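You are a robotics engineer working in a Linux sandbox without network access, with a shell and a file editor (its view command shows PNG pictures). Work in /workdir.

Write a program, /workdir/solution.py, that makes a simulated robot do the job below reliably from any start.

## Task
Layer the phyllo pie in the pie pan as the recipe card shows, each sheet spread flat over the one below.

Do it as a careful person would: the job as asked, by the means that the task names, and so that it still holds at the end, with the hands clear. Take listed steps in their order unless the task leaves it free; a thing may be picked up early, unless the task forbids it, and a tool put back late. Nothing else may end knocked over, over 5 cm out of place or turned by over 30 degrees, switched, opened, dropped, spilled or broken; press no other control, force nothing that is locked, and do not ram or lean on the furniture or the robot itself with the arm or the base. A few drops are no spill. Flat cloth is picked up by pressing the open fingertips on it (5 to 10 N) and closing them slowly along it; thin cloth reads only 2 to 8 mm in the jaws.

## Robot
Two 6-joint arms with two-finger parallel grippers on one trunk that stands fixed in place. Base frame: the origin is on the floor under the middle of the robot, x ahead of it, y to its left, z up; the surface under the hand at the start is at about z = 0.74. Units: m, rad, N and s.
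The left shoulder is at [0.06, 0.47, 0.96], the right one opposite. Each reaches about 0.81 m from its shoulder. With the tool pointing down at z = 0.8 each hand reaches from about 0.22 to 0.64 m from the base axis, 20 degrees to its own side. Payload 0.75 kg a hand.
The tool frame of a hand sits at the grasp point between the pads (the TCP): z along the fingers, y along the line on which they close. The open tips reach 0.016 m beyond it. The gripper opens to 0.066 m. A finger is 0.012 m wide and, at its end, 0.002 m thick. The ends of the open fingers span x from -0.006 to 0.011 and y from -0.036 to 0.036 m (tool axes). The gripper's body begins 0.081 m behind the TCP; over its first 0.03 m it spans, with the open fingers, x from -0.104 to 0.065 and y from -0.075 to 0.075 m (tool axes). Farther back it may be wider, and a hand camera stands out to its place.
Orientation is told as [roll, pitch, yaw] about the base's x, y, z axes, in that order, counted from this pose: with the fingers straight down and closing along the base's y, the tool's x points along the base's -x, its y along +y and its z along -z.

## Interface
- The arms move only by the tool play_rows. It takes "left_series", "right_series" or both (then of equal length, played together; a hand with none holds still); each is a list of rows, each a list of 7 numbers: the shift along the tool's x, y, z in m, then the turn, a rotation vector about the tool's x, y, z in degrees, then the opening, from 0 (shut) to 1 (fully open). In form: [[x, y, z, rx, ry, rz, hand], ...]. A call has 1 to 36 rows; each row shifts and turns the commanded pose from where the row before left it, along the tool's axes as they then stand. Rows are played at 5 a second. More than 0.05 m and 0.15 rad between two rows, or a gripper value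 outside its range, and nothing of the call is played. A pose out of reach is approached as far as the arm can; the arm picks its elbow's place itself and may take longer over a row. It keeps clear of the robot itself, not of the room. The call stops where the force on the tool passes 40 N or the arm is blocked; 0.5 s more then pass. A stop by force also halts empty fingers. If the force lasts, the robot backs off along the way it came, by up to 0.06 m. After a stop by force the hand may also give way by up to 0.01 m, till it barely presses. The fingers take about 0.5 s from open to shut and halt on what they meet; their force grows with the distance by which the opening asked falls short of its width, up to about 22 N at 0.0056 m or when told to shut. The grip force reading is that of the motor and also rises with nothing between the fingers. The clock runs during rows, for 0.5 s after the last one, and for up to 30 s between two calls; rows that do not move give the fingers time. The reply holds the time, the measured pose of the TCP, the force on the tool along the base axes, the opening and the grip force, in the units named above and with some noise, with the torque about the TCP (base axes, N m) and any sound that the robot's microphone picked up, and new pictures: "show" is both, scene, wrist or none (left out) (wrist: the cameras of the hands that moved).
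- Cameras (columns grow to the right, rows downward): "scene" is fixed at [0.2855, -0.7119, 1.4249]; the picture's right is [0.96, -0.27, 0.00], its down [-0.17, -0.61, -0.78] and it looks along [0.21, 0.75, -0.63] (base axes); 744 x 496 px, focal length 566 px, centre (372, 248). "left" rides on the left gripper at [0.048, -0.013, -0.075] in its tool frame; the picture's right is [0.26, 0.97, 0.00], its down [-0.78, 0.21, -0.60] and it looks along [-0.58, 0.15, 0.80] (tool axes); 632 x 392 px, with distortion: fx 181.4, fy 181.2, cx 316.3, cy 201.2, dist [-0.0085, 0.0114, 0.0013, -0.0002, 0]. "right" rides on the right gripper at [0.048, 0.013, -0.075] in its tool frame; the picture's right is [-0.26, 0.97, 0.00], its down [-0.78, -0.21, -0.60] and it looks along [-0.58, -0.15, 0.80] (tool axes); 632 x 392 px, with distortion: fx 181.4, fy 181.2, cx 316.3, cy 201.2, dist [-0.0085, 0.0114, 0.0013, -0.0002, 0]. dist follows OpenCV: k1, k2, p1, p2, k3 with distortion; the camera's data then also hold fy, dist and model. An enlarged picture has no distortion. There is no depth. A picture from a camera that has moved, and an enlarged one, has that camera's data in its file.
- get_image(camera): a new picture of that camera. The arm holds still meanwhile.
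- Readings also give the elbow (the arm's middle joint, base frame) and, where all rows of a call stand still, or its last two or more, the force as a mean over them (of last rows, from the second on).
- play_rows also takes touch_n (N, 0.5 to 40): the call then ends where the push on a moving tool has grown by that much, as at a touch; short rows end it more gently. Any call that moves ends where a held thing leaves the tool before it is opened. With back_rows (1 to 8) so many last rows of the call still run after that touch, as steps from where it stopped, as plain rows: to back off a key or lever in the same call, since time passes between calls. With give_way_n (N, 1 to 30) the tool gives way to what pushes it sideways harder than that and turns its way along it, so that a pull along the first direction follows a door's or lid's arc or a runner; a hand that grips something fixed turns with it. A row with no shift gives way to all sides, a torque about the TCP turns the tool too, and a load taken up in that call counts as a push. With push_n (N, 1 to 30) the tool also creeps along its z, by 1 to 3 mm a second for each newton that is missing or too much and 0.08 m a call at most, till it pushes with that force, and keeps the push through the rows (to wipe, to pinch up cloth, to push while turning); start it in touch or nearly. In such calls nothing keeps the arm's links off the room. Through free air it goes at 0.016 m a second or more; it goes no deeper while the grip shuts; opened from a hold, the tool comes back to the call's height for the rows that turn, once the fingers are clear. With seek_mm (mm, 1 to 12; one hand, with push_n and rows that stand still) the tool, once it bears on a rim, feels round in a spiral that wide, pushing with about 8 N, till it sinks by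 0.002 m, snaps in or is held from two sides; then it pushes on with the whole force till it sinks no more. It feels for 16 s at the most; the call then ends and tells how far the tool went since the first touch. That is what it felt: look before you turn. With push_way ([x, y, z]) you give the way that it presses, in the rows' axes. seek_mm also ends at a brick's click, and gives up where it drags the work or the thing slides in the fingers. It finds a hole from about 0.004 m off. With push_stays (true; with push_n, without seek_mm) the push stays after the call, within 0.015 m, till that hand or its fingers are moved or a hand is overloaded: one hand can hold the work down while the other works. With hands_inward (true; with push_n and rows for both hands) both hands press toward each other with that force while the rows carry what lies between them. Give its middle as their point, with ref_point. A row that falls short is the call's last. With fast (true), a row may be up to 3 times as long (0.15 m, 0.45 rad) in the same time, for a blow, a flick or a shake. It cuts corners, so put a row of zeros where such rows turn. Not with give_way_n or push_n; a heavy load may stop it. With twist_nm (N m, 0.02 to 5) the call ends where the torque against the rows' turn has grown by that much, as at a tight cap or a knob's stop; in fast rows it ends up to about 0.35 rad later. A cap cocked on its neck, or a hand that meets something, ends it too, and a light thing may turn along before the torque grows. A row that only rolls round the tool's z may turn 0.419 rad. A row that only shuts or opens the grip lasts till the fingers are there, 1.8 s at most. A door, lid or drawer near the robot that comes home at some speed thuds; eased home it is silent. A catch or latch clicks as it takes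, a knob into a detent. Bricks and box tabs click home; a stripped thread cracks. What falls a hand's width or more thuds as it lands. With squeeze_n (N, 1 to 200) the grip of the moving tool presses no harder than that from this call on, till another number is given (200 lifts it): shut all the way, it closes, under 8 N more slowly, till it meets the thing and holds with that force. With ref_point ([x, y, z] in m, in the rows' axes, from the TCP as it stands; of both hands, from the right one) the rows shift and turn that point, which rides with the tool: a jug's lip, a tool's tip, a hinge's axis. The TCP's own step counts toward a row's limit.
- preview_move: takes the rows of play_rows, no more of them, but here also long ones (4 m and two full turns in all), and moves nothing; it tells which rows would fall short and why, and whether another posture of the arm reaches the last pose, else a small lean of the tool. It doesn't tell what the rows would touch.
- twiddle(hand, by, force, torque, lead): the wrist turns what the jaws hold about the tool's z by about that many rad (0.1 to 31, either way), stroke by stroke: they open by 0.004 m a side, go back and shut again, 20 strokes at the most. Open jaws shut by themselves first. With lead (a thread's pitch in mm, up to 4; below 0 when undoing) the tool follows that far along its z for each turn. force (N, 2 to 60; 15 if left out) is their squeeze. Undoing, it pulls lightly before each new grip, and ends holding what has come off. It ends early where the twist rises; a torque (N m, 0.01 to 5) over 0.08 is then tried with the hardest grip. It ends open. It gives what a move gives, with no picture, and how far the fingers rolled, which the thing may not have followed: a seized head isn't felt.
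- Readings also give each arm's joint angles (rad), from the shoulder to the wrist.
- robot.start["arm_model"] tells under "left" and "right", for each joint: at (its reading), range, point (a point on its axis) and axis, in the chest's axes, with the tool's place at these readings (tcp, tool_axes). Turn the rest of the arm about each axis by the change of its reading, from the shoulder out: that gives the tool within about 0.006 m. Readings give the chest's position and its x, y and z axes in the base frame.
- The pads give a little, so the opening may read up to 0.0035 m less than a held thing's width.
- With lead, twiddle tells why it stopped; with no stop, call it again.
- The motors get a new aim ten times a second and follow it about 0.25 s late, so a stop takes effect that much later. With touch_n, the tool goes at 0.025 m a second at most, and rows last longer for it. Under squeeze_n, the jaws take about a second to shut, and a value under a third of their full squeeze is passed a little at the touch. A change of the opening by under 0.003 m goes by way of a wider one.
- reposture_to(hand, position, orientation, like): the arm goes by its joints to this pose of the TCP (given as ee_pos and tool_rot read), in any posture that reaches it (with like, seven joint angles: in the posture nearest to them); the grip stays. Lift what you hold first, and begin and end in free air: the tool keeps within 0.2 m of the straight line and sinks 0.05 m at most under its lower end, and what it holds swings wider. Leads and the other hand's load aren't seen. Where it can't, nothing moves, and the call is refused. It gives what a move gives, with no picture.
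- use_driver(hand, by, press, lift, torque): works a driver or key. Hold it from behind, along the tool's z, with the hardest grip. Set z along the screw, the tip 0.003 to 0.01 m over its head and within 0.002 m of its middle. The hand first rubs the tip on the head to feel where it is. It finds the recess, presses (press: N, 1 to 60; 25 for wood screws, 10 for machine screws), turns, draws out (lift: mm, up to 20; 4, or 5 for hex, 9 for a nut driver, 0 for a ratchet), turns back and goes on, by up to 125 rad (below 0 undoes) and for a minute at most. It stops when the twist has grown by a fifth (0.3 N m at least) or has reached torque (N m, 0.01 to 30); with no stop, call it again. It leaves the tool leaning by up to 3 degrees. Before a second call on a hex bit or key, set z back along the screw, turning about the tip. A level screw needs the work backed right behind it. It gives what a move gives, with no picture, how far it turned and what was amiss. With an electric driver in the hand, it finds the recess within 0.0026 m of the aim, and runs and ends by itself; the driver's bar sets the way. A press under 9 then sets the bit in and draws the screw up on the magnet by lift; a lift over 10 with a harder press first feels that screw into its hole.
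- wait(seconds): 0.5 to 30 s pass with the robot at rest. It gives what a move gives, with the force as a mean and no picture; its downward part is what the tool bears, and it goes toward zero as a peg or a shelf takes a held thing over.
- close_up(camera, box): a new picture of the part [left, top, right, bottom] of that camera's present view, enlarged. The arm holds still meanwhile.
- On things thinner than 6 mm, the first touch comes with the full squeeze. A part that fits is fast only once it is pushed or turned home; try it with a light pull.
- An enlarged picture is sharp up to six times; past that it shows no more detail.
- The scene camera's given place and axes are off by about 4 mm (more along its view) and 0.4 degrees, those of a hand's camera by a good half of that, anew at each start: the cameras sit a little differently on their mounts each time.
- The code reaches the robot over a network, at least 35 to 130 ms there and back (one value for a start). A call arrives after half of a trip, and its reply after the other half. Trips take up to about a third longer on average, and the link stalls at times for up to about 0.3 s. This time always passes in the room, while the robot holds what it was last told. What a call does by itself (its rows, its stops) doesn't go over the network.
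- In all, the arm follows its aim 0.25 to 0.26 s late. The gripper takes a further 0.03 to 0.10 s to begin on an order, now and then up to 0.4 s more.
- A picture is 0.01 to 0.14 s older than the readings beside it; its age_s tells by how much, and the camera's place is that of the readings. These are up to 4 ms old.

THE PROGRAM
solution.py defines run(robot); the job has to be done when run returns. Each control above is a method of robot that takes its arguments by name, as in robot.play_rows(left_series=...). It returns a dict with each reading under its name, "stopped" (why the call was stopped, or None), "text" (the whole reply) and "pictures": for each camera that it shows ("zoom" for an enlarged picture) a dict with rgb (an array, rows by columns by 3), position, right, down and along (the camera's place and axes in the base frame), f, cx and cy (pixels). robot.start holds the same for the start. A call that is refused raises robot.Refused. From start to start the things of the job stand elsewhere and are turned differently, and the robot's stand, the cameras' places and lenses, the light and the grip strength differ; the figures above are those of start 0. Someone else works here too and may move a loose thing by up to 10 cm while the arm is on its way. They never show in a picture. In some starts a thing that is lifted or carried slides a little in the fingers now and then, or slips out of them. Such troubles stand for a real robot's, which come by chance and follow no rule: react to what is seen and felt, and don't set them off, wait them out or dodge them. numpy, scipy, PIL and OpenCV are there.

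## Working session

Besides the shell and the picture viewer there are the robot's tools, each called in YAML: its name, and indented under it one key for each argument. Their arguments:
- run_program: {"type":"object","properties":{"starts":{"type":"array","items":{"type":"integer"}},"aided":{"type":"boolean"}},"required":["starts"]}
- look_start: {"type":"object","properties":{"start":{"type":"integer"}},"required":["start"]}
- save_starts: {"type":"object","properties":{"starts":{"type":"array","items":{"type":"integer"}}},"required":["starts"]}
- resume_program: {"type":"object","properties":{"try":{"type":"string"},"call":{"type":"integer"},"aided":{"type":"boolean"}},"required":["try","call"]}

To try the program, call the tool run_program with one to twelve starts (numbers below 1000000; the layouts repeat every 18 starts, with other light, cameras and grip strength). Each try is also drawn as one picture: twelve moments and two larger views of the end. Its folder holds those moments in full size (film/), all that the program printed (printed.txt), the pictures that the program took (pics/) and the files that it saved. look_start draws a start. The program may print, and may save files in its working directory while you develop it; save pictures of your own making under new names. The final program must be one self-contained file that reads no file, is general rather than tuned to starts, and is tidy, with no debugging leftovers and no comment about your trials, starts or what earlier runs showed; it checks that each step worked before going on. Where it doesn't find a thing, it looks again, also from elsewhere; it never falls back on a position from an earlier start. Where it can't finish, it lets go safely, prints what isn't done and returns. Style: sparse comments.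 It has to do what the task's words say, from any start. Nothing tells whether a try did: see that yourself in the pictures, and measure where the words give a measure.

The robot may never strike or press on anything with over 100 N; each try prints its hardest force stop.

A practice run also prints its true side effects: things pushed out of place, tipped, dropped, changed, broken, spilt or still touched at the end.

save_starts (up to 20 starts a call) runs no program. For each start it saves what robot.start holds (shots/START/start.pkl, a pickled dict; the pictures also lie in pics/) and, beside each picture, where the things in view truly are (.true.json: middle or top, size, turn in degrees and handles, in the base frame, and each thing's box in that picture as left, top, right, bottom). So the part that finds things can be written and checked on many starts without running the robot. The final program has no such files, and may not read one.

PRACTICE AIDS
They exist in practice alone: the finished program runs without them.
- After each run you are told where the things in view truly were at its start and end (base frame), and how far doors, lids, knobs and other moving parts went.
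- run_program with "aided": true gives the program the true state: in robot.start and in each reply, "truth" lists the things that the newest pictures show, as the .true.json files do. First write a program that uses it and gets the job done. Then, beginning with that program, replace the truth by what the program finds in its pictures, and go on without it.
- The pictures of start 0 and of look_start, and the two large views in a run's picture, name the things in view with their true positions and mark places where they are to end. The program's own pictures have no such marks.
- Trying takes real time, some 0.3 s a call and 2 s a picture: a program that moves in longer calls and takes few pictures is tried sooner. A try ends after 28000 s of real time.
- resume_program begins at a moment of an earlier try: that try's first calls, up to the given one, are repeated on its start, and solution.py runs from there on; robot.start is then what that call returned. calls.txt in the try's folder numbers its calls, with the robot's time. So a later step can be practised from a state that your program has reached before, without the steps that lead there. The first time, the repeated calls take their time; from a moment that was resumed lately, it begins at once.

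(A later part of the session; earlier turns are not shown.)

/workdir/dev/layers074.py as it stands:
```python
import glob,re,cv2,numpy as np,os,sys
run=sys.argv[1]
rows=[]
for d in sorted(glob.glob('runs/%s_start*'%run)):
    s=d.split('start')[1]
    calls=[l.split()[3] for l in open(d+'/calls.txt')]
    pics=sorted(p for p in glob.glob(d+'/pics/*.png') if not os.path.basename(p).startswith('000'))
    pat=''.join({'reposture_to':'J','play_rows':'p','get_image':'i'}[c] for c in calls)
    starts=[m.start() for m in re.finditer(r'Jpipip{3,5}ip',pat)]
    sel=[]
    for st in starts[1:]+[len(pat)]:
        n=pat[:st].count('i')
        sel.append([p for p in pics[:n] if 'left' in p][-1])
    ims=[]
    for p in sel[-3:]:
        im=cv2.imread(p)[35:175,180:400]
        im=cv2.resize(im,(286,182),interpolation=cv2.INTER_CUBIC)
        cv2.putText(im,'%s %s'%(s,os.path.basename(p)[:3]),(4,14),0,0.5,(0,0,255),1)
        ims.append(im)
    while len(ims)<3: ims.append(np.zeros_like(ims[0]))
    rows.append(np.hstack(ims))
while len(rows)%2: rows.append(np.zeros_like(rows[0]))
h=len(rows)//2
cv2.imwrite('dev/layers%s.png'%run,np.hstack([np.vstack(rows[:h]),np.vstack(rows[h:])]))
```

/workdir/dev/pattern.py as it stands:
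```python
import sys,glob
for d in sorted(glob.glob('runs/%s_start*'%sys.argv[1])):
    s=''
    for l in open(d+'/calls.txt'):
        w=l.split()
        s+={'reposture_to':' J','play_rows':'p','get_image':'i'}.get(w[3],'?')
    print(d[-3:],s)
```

View /workdir/dev/layers074.png

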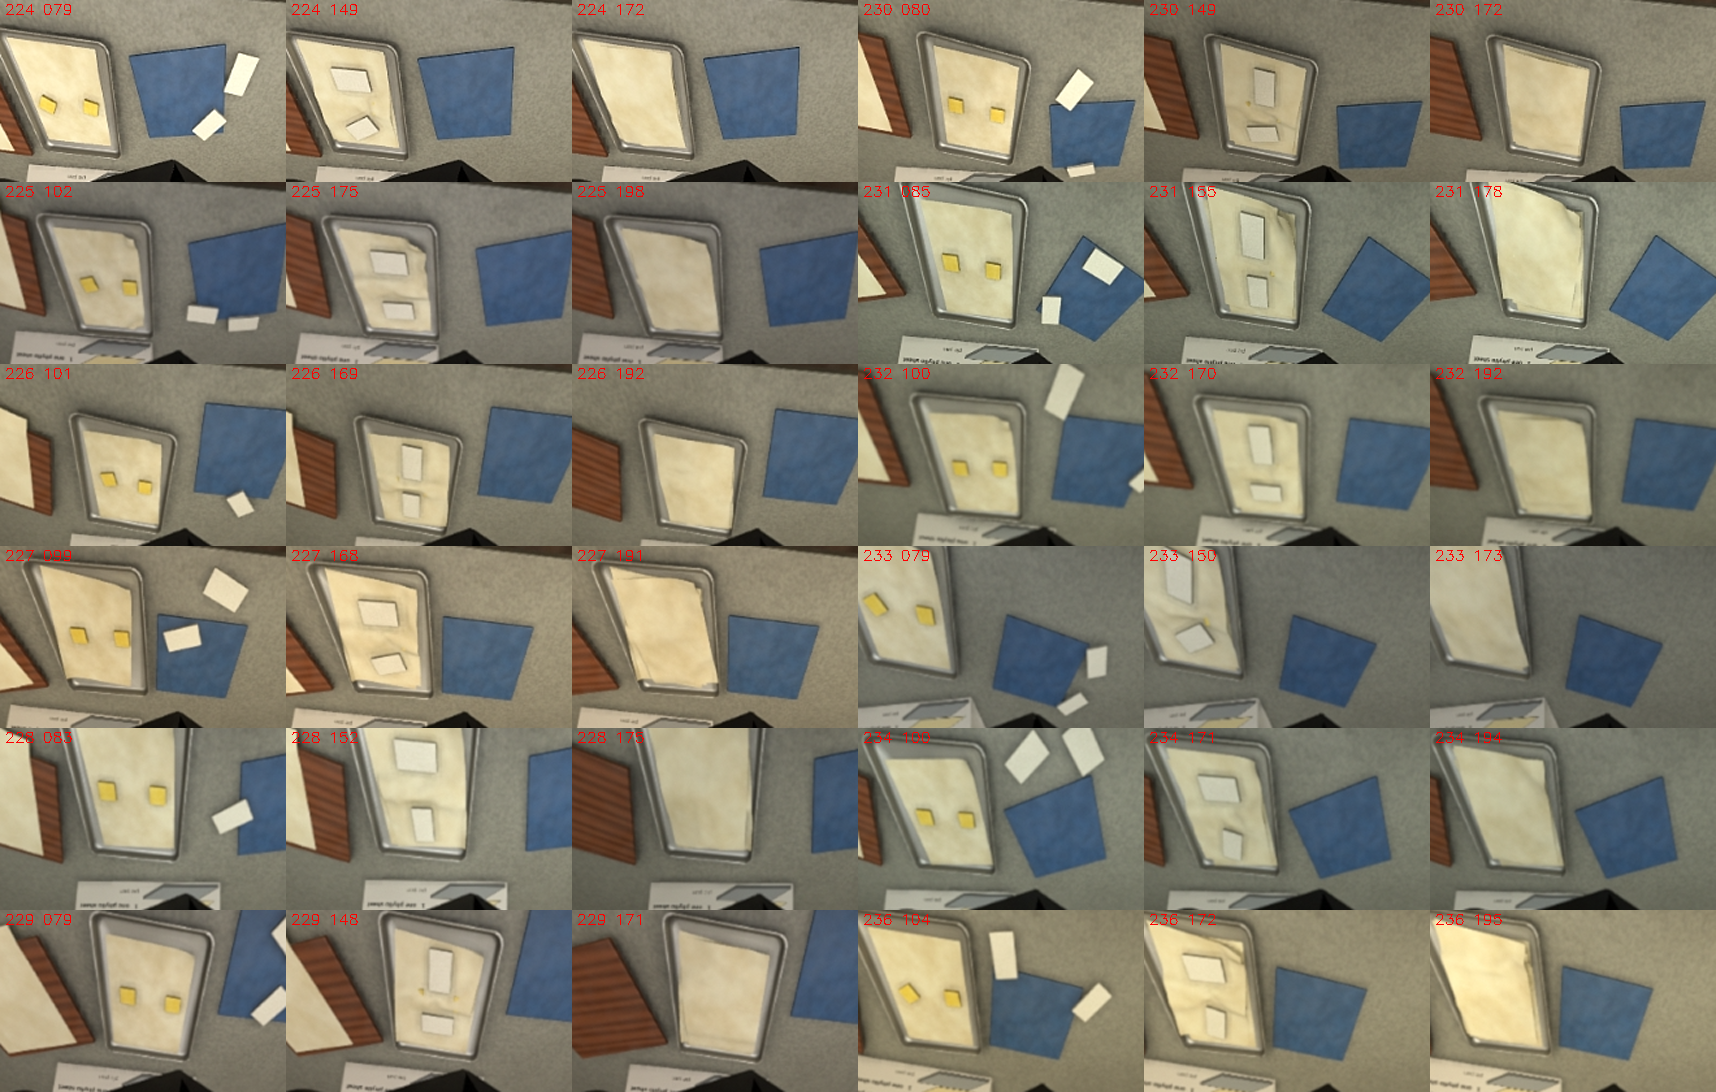

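run_program:
  starts: [235,237,238,239,240,241,300001,412347,523459,634561,745673,856789]
  aided: false

```text
start 235: the program ran to its end; ended at 259 s after 142 calls; force stops 0; side effects: none; picture: runs/075_start235/film.png
truly, at the start (base frame, m): half phyllo sheet middle [0.375, -0.255, 0.77], its own corners [[0.277, -0.142, 0.763], [0.238, -0.316, 0.763], [0.474, -0.368, 0.77], [0.513, -0.195, 0.77]], 100% lying open; half phyllo sheet middle [0.382, -0.221, 0.77], its own corners [[0.285, -0.108, 0.762], [0.245, -0.281, 0.763], [0.481, -0.334, 0.771], [0.52, -0.161, 0.77]], 100% lying open; half phyllo sheet middle [0.39, -0.187, 0.77], its own corners [[0.292, -0.074, 0.762], [0.253, -0.247, 0.764], [0.489, -0.3, 0.771], [0.528, -0.126, 0.77]], 100% lying open; butter pat middle [0.505, 0.251, 0.745], turned -68.0 degrees; butter pat middle [0.462, 0.521, 0.75], turned -144.0 degrees; feta slice middle [0.348, 0.401, 0.753], turned 136.0 degrees; feta slice middle [0.341, 0.512, 0.753], turned 45.0 degrees; pie pan middle [0.414, 0.084, 0.752], turned -95.0 degrees; filling board middle [0.377, 0.412, 0.744], turned -94.0 degrees; dough board middle [0.402, -0.225, 0.755], turned -103.0 degrees; sesame tin middle [0.795, 0.49, 0.804], turned -80.0 degrees; olive oil bottle middle [0.785, 0.6, 0.885], turned -77.0 degrees
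truly, at the end (base frame, m): half phyllo sheet middle [0.417, 0.091, 0.755], its own corners [[0.3, 0.183, 0.767], [0.293, 0.007, 0.75], [0.534, -0.001, 0.744], [0.541, 0.174, 0.745]], 100% lying open; half phyllo sheet middle [0.415, 0.089, 0.748], its own corners [[0.299, 0.177, 0.766], [0.292, 0.005, 0.745], [0.529, -0.006, 0.745], [0.54, 0.171, 0.744]], 100% lying open; half phyllo sheet middle [0.418, 0.074, 0.744], its own corners [[0.313, 0.175, 0.76], [0.285, 0.004, 0.744], [0.525, -0.032, 0.746], [0.551, 0.144, 0.744]], 100% lying open; pie pan middle [0.414, 0.084, 0.752], turned -95.0 degrees
The pie is layered.

start 237: the program ran to its end; ended at 264 s after 142 calls; force stops 0; side effects: none; picture: runs/075_start237/film.png
truly, at the start (base frame, m): half phyllo sheet middle [0.517, -0.382, 0.77], its own corners [[0.376, -0.333, 0.763], [0.429, -0.503, 0.763], [0.66, -0.431, 0.77], [0.607, -0.261, 0.77]], 100% lying open; half phyllo sheet middle [0.507, -0.349, 0.77], its own corners [[0.366, -0.299, 0.762], [0.418, -0.469, 0.763], [0.649, -0.398, 0.771], [0.597, -0.228, 0.77]], 100% lying open; half phyllo sheet middle [0.497, -0.315, 0.77], its own corners [[0.356, -0.266, 0.762], [0.408, -0.436, 0.764], [0.639, -0.364, 0.771], [0.586, -0.194, 0.77]], 100% lying open; butter pat middle [0.624, 0.325, 0.753], turned 116.0 degrees; butter pat middle [0.519, 0.259, 0.753], turned 132.0 degrees; feta slice middle [0.625, 0.245, 0.753], turned 126.0 degrees; feta slice middle [0.362, 0.304, 0.745], turned -155.0 degrees; pie pan middle [0.516, -0.031, 0.752], turned -88.0 degrees; filling board middle [0.553, 0.24, 0.744], turned -85.0 degrees
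truly, at the end (base frame, m): half phyllo sheet middle [0.516, -0.037, 0.755], its own corners [[0.394, 0.044, 0.772], [0.4, -0.13, 0.745], [0.641, -0.12, 0.745], [0.632, 0.057, 0.745]], 100% lying open; half phyllo sheet middle [0.518, -0.035, 0.747], its own corners [[0.398, 0.05, 0.744], [0.404, -0.128, 0.744], [0.64, -0.12, 0.745], [0.634, 0.058, 0.744]], 100% lying open; half phyllo sheet middle [0.527, -0.042, 0.744], its own corners [[0.406, 0.048, 0.744], [0.405, -0.13, 0.744], [0.648, -0.132, 0.744], [0.649, 0.046, 0.744]], 100% lying open; pie pan middle [0.516, -0.031, 0.752], turned -88.0 degrees
The pie is layered.

start 238: the program ran to its end; ended at 303 s after 178 calls; force stops 0; side effects: none; picture: runs/075_start238/film.png
truly, at the start (base frame, m): half phyllo sheet middle [0.448, -0.257, 0.77], its own corners [[0.317, -0.183, 0.763], [0.34, -0.36, 0.763], [0.58, -0.33, 0.77], [0.557, -0.153, 0.77]], 100% lying open; half phyllo sheet middle [0.443, -0.222, 0.77], its own corners [[0.313, -0.149, 0.762], [0.335, -0.325, 0.763], [0.575, -0.295, 0.771], [0.553, -0.118, 0.77]], 100% lying open; half phyllo sheet middle [0.439, -0.187, 0.77], its own corners [[0.309, -0.114, 0.762], [0.331, -0.291, 0.764], [0.571, -0.26, 0.771], [0.548, -0.084, 0.77]], 100% lying open; butter pat middle [0.503, 0.251, 0.753], turned 78.0 degrees; butter pat middle [0.529, 0.297, 0.753], turned 130.0 degrees; feta slice middle [0.575, 0.424, 0.753], turned 29.0 degrees; feta slice middle [0.314, 0.314, 0.745], turned 118.0 degrees; pie pan middle [0.451, 0.083, 0.752], turned -92.0 degrees; dough board middle [0.463, -0.219, 0.755], turned -83.0 degrees; filling board middle [0.486, 0.369, 0.744], turned -123.0 degrees
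truly, at the end (base frame, m): half phyllo sheet middle [0.449, 0.081, 0.755], its own corners [[0.332, 0.175, 0.76], [0.326, -0.002, 0.744], [0.564, -0.013, 0.744], [0.572, 0.164, 0.745]], 100% lying open; half phyllo sheet middle [0.455, 0.09, 0.748], its own corners [[0.329, 0.168, 0.755], [0.343, -0.006, 0.745], [0.578, 0.008, 0.744], [0.569, 0.185, 0.751]], 100% lying open; half phyllo sheet middle [0.448, 0.092, 0.745], its own corners [[0.324, 0.174, 0.755], [0.331, -0.002, 0.744], [0.574, 0.009, 0.744], [0.565, 0.185, 0.75]], 100% lying open; pie pan middle [0.451, 0.083, 0.752], turned -92.0 degrees
The pie is layered.

start 239: the program ran to its end; ended at 271 s after 144 calls; force stops 0; side effects: none; picture: runs/075_start239/film.png
truly, at the start (base frame, m): half phyllo sheet middle [0.387, -0.363, 0.77], its own corners [[0.263, -0.279, 0.763], [0.27, -0.457, 0.763], [0.512, -0.447, 0.77], [0.504, -0.269, 0.77]], 100% lying open; half phyllo sheet middle [0.385, -0.328, 0.77], its own corners [[0.262, -0.244, 0.762], [0.269, -0.422, 0.763], [0.51, -0.412, 0.771], [0.503, -0.234, 0.77]], 100% lying open; half phyllo sheet middle [0.384, -0.293, 0.77], its own corners [[0.26, -0.209, 0.762], [0.267, -0.387, 0.764], [0.509, -0.377, 0.771], [0.501, -0.199, 0.77]], 100% lying open; butter pat middle [0.285, 0.137, 0.745], turned -105.0 degrees; butter pat middle [0.582, 0.34, 0.753], turned -33.0 degrees; feta slice middle [0.321, 0.291, 0.745], turned -64.0 degrees; feta slice middle [0.578, 0.145, 0.753], turned -166.0 degrees; pie pan middle [0.472, -0.051, 0.752], turned -90.0 degrees; dough board middle [0.405, -0.327, 0.755], turned -88.0 degrees; filling board middle [0.511, 0.243, 0.744], turned -91.0 degrees
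truly, at the end (base frame, m): half phyllo sheet middle [0.486, -0.025, 0.759], its own corners [[0.351, 0.021, 0.779], [0.398, -0.146, 0.758], [0.624, -0.069, 0.769], [0.573, 0.094, 0.766]], 100% lying open; half phyllo sheet middle [0.471, -0.065, 0.749], its own corners [[0.359, 0.018, 0.773], [0.355, -0.153, 0.752], [0.587, -0.155, 0.754], [0.591, 0.022, 0.744]], 100% lying open; half phyllo sheet middle [0.46, -0.071, 0.748], its own corners [[0.361, 0.034, 0.76], [0.328, -0.129, 0.767], [0.558, -0.169, 0.779], [0.597, -0.01, 0.744]], 100% lying open; feta slice middle [0.411, -0.052, 0.752], turned -104.0 degrees; pie pan middle [0.472, -0.051, 0.752], turned -90.0 degrees
The pie is layered.

start 240: the program ran to its end; ended at 266 s after 146 calls; force stops 0; side effects: none; picture: runs/075_start240/film.png
truly, at the start (base frame, m): half phyllo sheet middle [0.429, -0.298, 0.77], its own corners [[0.354, -0.169, 0.763], [0.284, -0.333, 0.763], [0.506, -0.428, 0.77], [0.576, -0.264, 0.77]], 100% lying open; half phyllo sheet middle [0.443, -0.266, 0.77], its own corners [[0.368, -0.137, 0.762], [0.297, -0.301, 0.763], [0.52, -0.396, 0.771], [0.59, -0.232, 0.77]], 100% lying open; half phyllo sheet middle [0.457, -0.234, 0.77], its own corners [[0.381, -0.105, 0.762], [0.311, -0.268, 0.764], [0.533, -0.364, 0.771], [0.603, -0.2, 0.77]], 100% lying open; butter pat middle [0.442, 0.459, 0.745], turned -168.0 degrees; butter pat middle [0.336, 0.234, 0.745], turned -144.0 degrees; feta slice middle [0.513, 0.338, 0.753], turned 178.0 degrees; feta slice middle [0.306, 0.332, 0.745], turned -75.0 degrees; pie pan middle [0.418, 0.052, 0.752], turned -89.0 degrees; filling board middle [0.511, 0.304, 0.744], turned -94.0 degrees;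 dough board middle [0.461, -0.274, 0.755], turned -113.0 degrees; recipe card middle [0.77, 0.14, 0.873], turned -90.0 degrees
truly, at the end (base frame, m): half phyllo sheet middle [0.415, 0.052, 0.755], its own corners [[0.301, 0.145, 0.765], [0.29, -0.03, 0.745], [0.531, -0.043, 0.744], [0.539, 0.134, 0.745]], 100% lying open; half phyllo sheet middle [0.414, 0.051, 0.748], its own corners [[0.294, 0.139, 0.757], [0.293, -0.037, 0.745], [0.532, -0.04, 0.744], [0.535, 0.138, 0.745]], 100% lying open; half phyllo sheet middle [0.41, 0.047, 0.744], its own corners [[0.291, 0.139, 0.746], [0.286, -0.039, 0.744], [0.529, -0.046, 0.744], [0.534, 0.132, 0.744]], 100% lying open; pie pan middle [0.418, 0.052, 0.752], turned -89.0 degrees
The pie is layered.

start 241: the program ran to its end; ended at 330 s after 189 calls; force stops 0; side effects: none; picture: runs/075_start241/film.png
truly, at the start (base frame, m): half phyllo sheet middle [0.467, -0.316, 0.77], its own corners [[0.326, -0.266, 0.763], [0.378, -0.436, 0.763], [0.609, -0.366, 0.77], [0.558, -0.196, 0.77]], 100% lying open; half phyllo sheet middle [0.457, -0.283, 0.77], its own corners [[0.317, -0.232, 0.762], [0.367, -0.403, 0.763], [0.599, -0.333, 0.771], [0.548, -0.163, 0.77]], 100% lying open; half phyllo sheet middle [0.447, -0.249, 0.77], its own corners [[0.306, -0.199, 0.762], [0.357, -0.369, 0.764], [0.589, -0.299, 0.771], [0.538, -0.129, 0.77]], 100% lying open; butter pat middle [0.365, 0.248, 0.745], turned 52.0 degrees; butter pat middle [0.49, 0.256, 0.753], turned -131.0 degrees; feta slice middle [0.443, 0.485, 0.745], turned 97.0 degrees; feta slice middle [0.648, 0.344, 0.75], turned -1.0 degrees; pie pan middle [0.434, 0.039, 0.752], turned -84.0 degrees; dough board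 middle [0.476, -0.277, 0.755], turned -73.0 degrees; filling board middle [0.524, 0.347, 0.744], turned -82.0 degrees
truly, at the end (base frame, m): half phyllo sheet middle [0.441, 0.049, 0.755], its own corners [[0.308, 0.104, 0.776], [0.343, -0.062, 0.745], [0.578, -0.012, 0.744], [0.538, 0.158, 0.754]], 100% lying open; half phyllo sheet middle [0.426, 0.03, 0.749], its own corners [[0.307, 0.104, 0.775], [0.31, -0.063, 0.746], [0.548, -0.055, 0.744], [0.542, 0.123, 0.745]], 100% lying open; half phyllo sheet middle [0.44, 0.038, 0.744], its own corners [[0.31, 0.111, 0.753], [0.33, -0.064, 0.744], [0.571, -0.036, 0.744], [0.55, 0.141, 0.744]], 100% lying open; pie pan middle [0.434, 0.039, 0.752], turned -84.0 degrees
The pie is layered.

start 300001: the program ran to its end; ended at 272 s after 148 calls; force stops 0; side effects: none; picture: runs/075_start300001/film.png
truly, at the start (base frame, m): half phyllo sheet middle [0.479, -0.186, 0.77], its own corners [[0.339, -0.133, 0.763], [0.387, -0.304, 0.763], [0.62, -0.239, 0.77], [0.572, -0.067, 0.77]], 100% lying open; half phyllo sheet middle [0.47, -0.152, 0.77], its own corners [[0.33, -0.099, 0.762], [0.378, -0.27, 0.763], [0.611, -0.205, 0.771], [0.562, -0.033, 0.77]], 100% lying open; half phyllo sheet middle [0.46, -0.118, 0.77], its own corners [[0.32, -0.065, 0.762], [0.368, -0.237, 0.764], [0.601, -0.171, 0.771], [0.553, 0.0, 0.77]], 100% lying open; butter pat middle [0.391, 0.333, 0.753], turned -59.0 degrees; butter pat middle [0.378, 0.539, 0.749], turned 2.0 degrees; feta slice middle [0.311, 0.43, 0.753], turned 143.0 degrees; feta slice middle [0.435, 0.435, 0.753], turned -124.0 degrees; pie pan middle [0.45, 0.163, 0.752], turned -94.0 degrees; filling board middle [0.372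, 0.422, 0.744], turned -91.0 degrees; dough board middle [0.489, -0.147, 0.755], turned -74.0 degrees
truly, at the end (base frame, m): half phyllo sheet middle [0.457, 0.165, 0.755], its own corners [[0.34, 0.257, 0.76], [0.333, 0.082, 0.747], [0.573, 0.07, 0.748], [0.58, 0.248, 0.744]], 100% lying open; half phyllo sheet middle [0.454, 0.158, 0.749], its own corners [[0.344, 0.259, 0.748], [0.326, 0.082, 0.746], [0.565, 0.058, 0.751], [0.581, 0.235, 0.744]], 100% lying open; half phyllo sheet middle [0.447, 0.15, 0.745], its own corners [[0.343, 0.258, 0.748], [0.312, 0.084, 0.744], [0.551, 0.046, 0.76], [0.582, 0.217, 0.744]], 100% lying open; butter pat middle [0.46, 0.214, 0.749], turned -95.0 degrees; pie pan middle [0.45, 0.163, 0.752], turned -94.0 degrees
The pie is layered.

start 412347: the program ran to its end; ended at 265 s after 144 calls; force stops 0; side effects: none; picture: runs/075_start412347/film.png
truly, at the start (base frame, m): half phyllo sheet middle [0.517, -0.382, 0.77], its own corners [[0.376, -0.333, 0.763], [0.429, -0.503, 0.763], [0.66, -0.431, 0.77], [0.607, -0.261, 0.77]], 100% lying open; half phyllo sheet middle [0.507, -0.349, 0.77], its own corners [[0.366, -0.299, 0.762], [0.418, -0.469, 0.763], [0.649, -0.398, 0.771], [0.597, -0.228, 0.77]], 100% lying open; half phyllo sheet middle [0.497, -0.315, 0.77], its own corners [[0.356, -0.266, 0.762], [0.408, -0.436, 0.764], [0.639, -0.364, 0.771], [0.586, -0.194, 0.77]], 100% lying open; butter pat middle [0.624, 0.325, 0.753], turned 116.0 degrees; butter pat middle [0.519, 0.259, 0.753], turned 132.0 degrees; feta slice middle [0.625, 0.245, 0.753], turned 126.0 degrees; feta slice middle [0.362, 0.304, 0.745], turned -155.0 degrees; pie pan middle [0.516, -0.031, 0.752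], turned -88.0 degrees; dough board middle [0.526, -0.343, 0.755], turned -73.0 degrees
truly, at the end (base frame, m): half phyllo sheet middle [0.515, -0.036, 0.755], its own corners [[0.395, 0.051, 0.757], [0.395, -0.125, 0.744], [0.636, -0.123, 0.745], [0.633, 0.053, 0.745]], 100% lying open; half phyllo sheet middle [0.525, -0.035, 0.747], its own corners [[0.404, 0.05, 0.748], [0.409, -0.127, 0.744], [0.647, -0.12, 0.745], [0.64, 0.058, 0.745]], 100% lying open; half phyllo sheet middle [0.532, -0.035, 0.744], its own corners [[0.405, 0.045, 0.747], [0.417, -0.132, 0.744], [0.659, -0.115, 0.747], [0.647, 0.062, 0.744]], 100% lying open; pie pan middle [0.516, -0.031, 0.752], turned -88.0 degrees
The pie is layered.

start 523459: the program ran to its end; ended at 316 s after 184 calls; force stops 0; side effects: none; picture: runs/075_start523459/film.png
truly, at the start (base frame, m): half phyllo sheet middle [0.375, -0.255, 0.77], its own corners [[0.277, -0.142, 0.763], [0.238, -0.316, 0.763], [0.474, -0.368, 0.77], [0.513, -0.195, 0.77]], 100% lying open; half phyllo sheet middle [0.382, -0.221, 0.77], its own corners [[0.285, -0.108, 0.762], [0.245, -0.281, 0.763], [0.481, -0.334, 0.771], [0.52, -0.161, 0.77]], 100% lying open; half phyllo sheet middle [0.39, -0.187, 0.77], its own corners [[0.292, -0.074, 0.762], [0.253, -0.247, 0.764], [0.489, -0.3, 0.771], [0.528, -0.126, 0.77]], 100% lying open; butter pat middle [0.505, 0.251, 0.745], turned -68.0 degrees; butter pat middle [0.462, 0.521, 0.75], turned -144.0 degrees; feta slice middle [0.348, 0.401, 0.753], turned 136.0 degrees; feta slice middle [0.341, 0.512, 0.753], turned 45.0 degrees; pie pan middle [0.414, 0.084, 0.752], turned -95.0 degrees; dough board middle [0.402, -0.225, 0.755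], turned -103.0 degrees; filling board middle [0.377, 0.412, 0.744], turned -94.0 degrees; recipe card middle [0.729, 0.039, 0.873], turned -84.0 degrees
truly, at the end (base frame, m): half phyllo sheet middle [0.411, 0.086, 0.755], its own corners [[0.298, 0.182, 0.75], [0.286, 0.007, 0.744], [0.524, -0.011, 0.744], [0.538, 0.164, 0.745]], 100% lying open; half phyllo sheet middle [0.41, 0.087, 0.748], its own corners [[0.298, 0.185, 0.748], [0.285, 0.008, 0.744], [0.521, -0.012, 0.744], [0.537, 0.166, 0.745]], 100% lying open; half phyllo sheet middle [0.427, 0.089, 0.744], its own corners [[0.309, 0.183, 0.746], [0.302, 0.005, 0.744], [0.545, -0.005, 0.744], [0.552, 0.173, 0.744]], 100% lying open; pie pan middle [0.414, 0.084, 0.752], turned -95.0 degrees
The pie is layered.

start 634561: the program ran to its end; ended at 268 s after 144 calls; force stops 0; side effects: none; picture: runs/075_start634561/film.png
truly, at the start (base frame, m): half phyllo sheet middle [0.467, -0.316, 0.77], its own corners [[0.326, -0.266, 0.763], [0.378, -0.436, 0.763], [0.609, -0.366, 0.77], [0.558, -0.196, 0.77]], 100% lying open; half phyllo sheet middle [0.457, -0.283, 0.77], its own corners [[0.317, -0.232, 0.762], [0.368, -0.403, 0.763], [0.599, -0.333, 0.771], [0.548, -0.162, 0.77]], 100% lying open; half phyllo sheet middle [0.447, -0.249, 0.77], its own corners [[0.306, -0.199, 0.762], [0.357, -0.369, 0.764], [0.589, -0.299, 0.771], [0.538, -0.129, 0.77]], 100% lying open; butter pat middle [0.364, 0.249, 0.745], turned 52.0 degrees; butter pat middle [0.49, 0.256, 0.753], turned -131.0 degrees; feta slice middle [0.443, 0.485, 0.745], turned 97.0 degrees; feta slice middle [0.648, 0.345, 0.75], turned -1.0 degrees; pie pan middle [0.434, 0.039, 0.752], turned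 -84.0 degrees; filling board middle [0.524, 0.347, 0.744], turned -82.0 degrees; dough board middle [0.476, -0.277, 0.755], turned -73.0 degrees
truly, at the end (base frame, m): half phyllo sheet middle [0.429, 0.05, 0.754], its own corners [[0.296, 0.107, 0.773], [0.331, -0.062, 0.745], [0.566, -0.012, 0.745], [0.527, 0.158, 0.757]], 100% lying open; half phyllo sheet middle [0.425, 0.042, 0.747], its own corners [[0.301, 0.119, 0.76], [0.313, -0.056, 0.745], [0.552, -0.036, 0.744], [0.534, 0.141, 0.745]], 100% lying open; half phyllo sheet middle [0.437, 0.047, 0.744], its own corners [[0.3, 0.11, 0.746], [0.335, -0.064, 0.744], [0.573, -0.017, 0.744], [0.538, 0.157, 0.748]], 100% lying open; butter pat middle [0.441, -0.022, 0.749], turned -171.0 degrees; pie pan middle [0.434, 0.039, 0.752], turned -84.0 degrees
The pie is layered.

start 745673: the program ran to its end; ended at 258 s after 145 calls; force stops 0; side effects: none; picture: runs/075_start745673/film.png
truly, at the start (base frame, m): half phyllo sheet middle [0.387, -0.363, 0.77], its own corners [[0.263, -0.279, 0.763], [0.27, -0.457, 0.763], [0.512, -0.447, 0.77], [0.504, -0.269, 0.77]], 100% lying open; half phyllo sheet middle [0.385, -0.328, 0.77], its own corners [[0.262, -0.244, 0.762], [0.269, -0.422, 0.763], [0.51, -0.412, 0.771], [0.503, -0.234, 0.77]], 100% lying open; half phyllo sheet middle [0.384, -0.293, 0.77], its own corners [[0.26, -0.209, 0.762], [0.267, -0.387, 0.764], [0.509, -0.377, 0.771], [0.501, -0.199, 0.77]], 100% lying open; butter pat middle [0.285, 0.137, 0.745], turned -105.0 degrees; butter pat middle [0.582, 0.34, 0.753], turned -33.0 degrees; feta slice middle [0.321, 0.291, 0.745], turned -64.0 degrees; feta slice middle [0.578, 0.145, 0.753], turned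 -166.0 degrees; pie pan middle [0.472, -0.051, 0.752], turned -90.0 degrees; dough board middle [0.405, -0.327, 0.755], turned -88.0 degrees; filling board middle [0.511, 0.243, 0.744], turned -91.0 degrees
truly, at the end (base frame, m): half phyllo sheet middle [0.478, -0.045, 0.756], its own corners [[0.358, 0.027, 0.781], [0.368, -0.141, 0.745], [0.605, -0.122, 0.745], [0.591, 0.053, 0.752]], 100% lying open; half phyllo sheet middle [0.48, -0.043, 0.749], its own corners [[0.352, 0.031, 0.76], [0.37, -0.143, 0.745], [0.607, -0.12, 0.745], [0.591, 0.056, 0.754]], 100% lying open; half phyllo sheet middle [0.487, -0.053, 0.744], its own corners [[0.365, 0.033, 0.752], [0.366, -0.144, 0.744], [0.609, -0.141, 0.744], [0.607, 0.037, 0.744]], 100% lying open; pie pan middle [0.472, -0.051, 0.752], turned -90.0 degrees
The pie is layered.

start 856789: the program ran to its end; ended at 272 s after 142 calls; force stops 0; side effects: none; picture: runs/075_start856789/film.png
truly, at the start (base frame, m): half phyllo sheet middle [0.467, -0.316, 0.77], its own corners [[0.326, -0.266, 0.763], [0.378, -0.436, 0.763], [0.609, -0.366, 0.77], [0.558, -0.196, 0.77]], 100% lying open; half phyllo sheet middle [0.457, -0.283, 0.77], its own corners [[0.317, -0.232, 0.762], [0.367, -0.403, 0.763], [0.599, -0.333, 0.771], [0.548, -0.163, 0.77]], 100% lying open; half phyllo sheet middle [0.447, -0.249, 0.77], its own corners [[0.306, -0.199, 0.762], [0.357, -0.369, 0.764], [0.589, -0.299, 0.771], [0.538, -0.129, 0.77]], 100% lying open; butter pat middle [0.365, 0.248, 0.745], turned 52.0 degrees; butter pat middle [0.49, 0.256, 0.753], turned -131.0 degrees; feta slice middle [0.443, 0.485, 0.745], turned 97.0 degrees; feta slice middle [0.648, 0.344, 0.75], turned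 -1.0 degrees; pie pan middle [0.434, 0.039, 0.752], turned -84.0 degrees; dough board middle [0.476, -0.277, 0.755], turned -73.0 degrees; filling board middle [0.524, 0.347, 0.744], turned -82.0 degrees; recipe card middle [0.787, 0.029, 0.873], turned -82.0 degrees
truly, at the end (base frame, m): half phyllo sheet middle [0.43, 0.04, 0.753], its own corners [[0.299, 0.112, 0.748], [0.322, -0.063, 0.745], [0.561, -0.032, 0.745], [0.538, 0.143, 0.744]], 100% lying open; half phyllo sheet middle [0.426, 0.046, 0.747], its own corners [[0.296, 0.117, 0.748], [0.322, -0.059, 0.744], [0.556, -0.025, 0.745], [0.53, 0.151, 0.744]], 100% lying open; half phyllo sheet middle [0.434, 0.04, 0.744], its own corners [[0.303, 0.114, 0.747], [0.324, -0.063, 0.744], [0.565, -0.034, 0.744], [0.544, 0.143, 0.744]], 100% lying open; pie pan middle [0.434, 0.039, 0.752], turned -84.0 degrees
The pie is layered.
```

View /workdir/runs/075_start239/film.png

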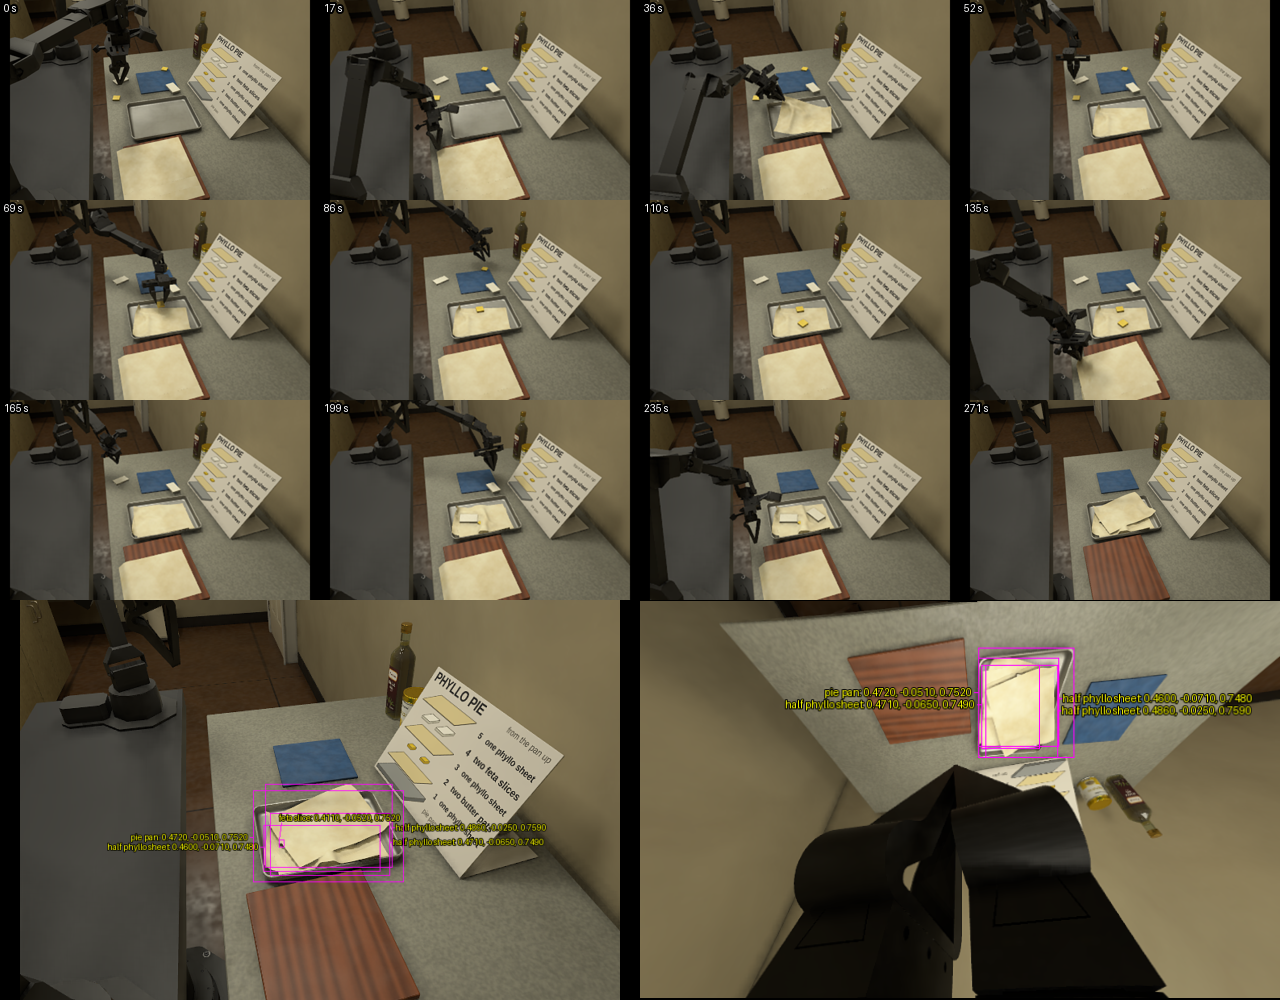

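```bash
cd /workdir; python3 dev/pattern.py 075; python3 dev/layers074.py 075; ls runs/075_start239/pics | grep png | tr '\n' ' '; cat dev/mk.sh; ls dev | tail -70 | tr '\n' ' '; ls dev/src* 2>/dev/null
```

```text
235  Jp Jpii Jpipippppipppppp Jpiiii Jpipipppppppp Jpii Jpipipppppppp Jpiiii Jpipippppipppppp Jpiiii Jpipipppppppp Jpii Jpipipppppppp Jpiiii Jpipippppipppppp Jpii
237  Jp Jpii Jpipippppipppppp Jpiiii Jpipipppppppp Jpii Jpipipppppppp Jpiiii Jpipippppipppppp Jpiiii Jpipipppppppp Jpii Jpipipppppppp Jpiiii Jpipippppipppppp Jpii
238  Jp Jpii Jpipippppipppppp Jpiiii Jpipipppppppp Jpii Jpipippppppppp Jpiiii Jpipippppipppppp Jpiiii Jpipippppppppp Jpii Jpipipppp Jp Jpii Jpipipppp Jp Jpii Jpipipppppppp Jpii Jp Jpii Jpipippppipppppp Jpii
239  Jp Jpii Jpipippppipppppp Jpiiii Jpipippppppppp Jpii Jpipipppppppp Jpiiii Jpipippppipppppp Jpiiii Jpipippppppppp Jpii Jpipipppppppp Jpiiii Jpipippppipppppp Jpii
240  Jp Jpii Jpipippppipppppp Jpiiii Jpipipppppppp Jpii Jpipippppppppp Jpiiii Jpipippppipppppp Jpiiii Jpipipppppppppp Jpii Jpipippppppppp Jpiiii Jpipippppipppppp Jpii
241  Jp Jpii Jpipippppipppppp Jpiiii Jpipippppppppp Jpii Jpipippppppppp Jpiiii Jpipippppipppppp Jpiiii Jpipippppppppp Jpii Jpipippppp Jp Jpii Jpipippppp Jp Jpii Jp Jpii Jpipipppppppp Jp Jpii Jp Jpii Jpipippppipppppp Jpii
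001  Jp Jpii Jpipippppipppppp Jpiiii Jpipipppppppppppppp Jpii Jpipipppppppp Jpiiii Jpipippppipppppp Jpiiii Jpipipppppppp Jpii Jpipipppppppp Jpiiii Jpipippppipppppp Jpii
347  Jp Jpii Jpipippppipppppp Jpiiii Jpipippppppppp Jpii Jpipipppppppp Jpiiii Jpipippppipppppp Jpiiii Jpipippppppppp Jpii Jpipipppppppp Jpiiii Jpipippppipppppp Jpii
459  Jp Jpii Jpipippppipppppp Jpiiii Jpipipppppppp Jpii Jpipipppppppp Jpiiii Jpipippppipppppp Jpiiii Jpipipppppppp Jpii Jpipipppp Jp Jpii Jpipipppppppppppp Jp Jpii Jpipipppppppp Jpii Jp Jpii Jpipippppipppppp Jpii
561  Jp Jpii Jpipippppipppppp Jpiiii Jpipippppppppp Jpii Jpipipppppppp Jpiiii Jpipippppipppppp Jpiiii Jpipippppppppp Jpii Jpipipppppppp Jpiiii Jpipippppipppppp Jpii
673  Jp Jpii Jpipippppipppppp Jpiiii Jpipippppppppp Jpii Jpipippppppppp Jpiiii Jpipippppipppppp Jpiiii Jpipippppppppp Jpii Jpipipppppppp Jpiiii Jpipippppipppppp Jpii
789  Jp Jpii Jpipippppipppppp Jpiiii Jpipipppppppp Jpii Jpipipppppppp Jpiiii Jpipippppipppppp Jpiiii Jpipipppppppp Jpii Jpipipppppppp Jpiiii Jpipippppipppppp Jpii
000_left.png 000_right.png 000_scene.png 005_left.png 007_right.png 011_right.png 013_right.png 020_left.png 032_left.png 033_right.png 034_left.png 035_right.png 040_left.png 042_left.png 059_left.png 060_right.png 064_left.png 066_left.png 081_left.png 082_right.png 083_left.png 084_right.png 088_right.png 090_right.png 097_left.png 108_left.png 109_right.png 110_left.png 111_right.png 115_left.png 117_left.png 131_left.png 132_right.png 136_left.png 138_left.png 151_left.png 152_right.png 153_left.png 154_right.png 158_right.png 160_right.png 166_left.png 176_left.png 177_right.png #!/bin/bash
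cd /workdir; cat src/a_core.py src/b_see.py src/c_plan.py src/d_main.py > final.py
if [ "$1" = final ]; then cp final.py solution.py; else cat final.py dev/aid.py dev/dbg.py dev/hook.py $@ > solution.py; fi
python -m py_compile solution.py && (python -m pyflakes final.py 2>/dev/null; true)
p3.py p4.py p5.py p6.py p7.py p8.py p9.py pattern.py q1.py q10.py q11.py q12.py q13.py q14.py q15.py q16.py q17.py q2.py q3.py q4.py q5.py q6.py q7.py q8.py q9.py r1.py r2.py r3.py res.py res2.py res3.py res4.py s1.py s2.py s3.py shove.py sim.py snap.py t1.py t10.py t11.py t12.py t13.py t14.py t15.py t16.py t17.py t18.py t19.py t2.py t20.py t21.py t22.py t23.py t24.py t25.py t3.py t4.py t5.py t6.py t7.py t8.py t9.py truth.py unused.py v.py v1.py v2.py var.sh why.py 
```

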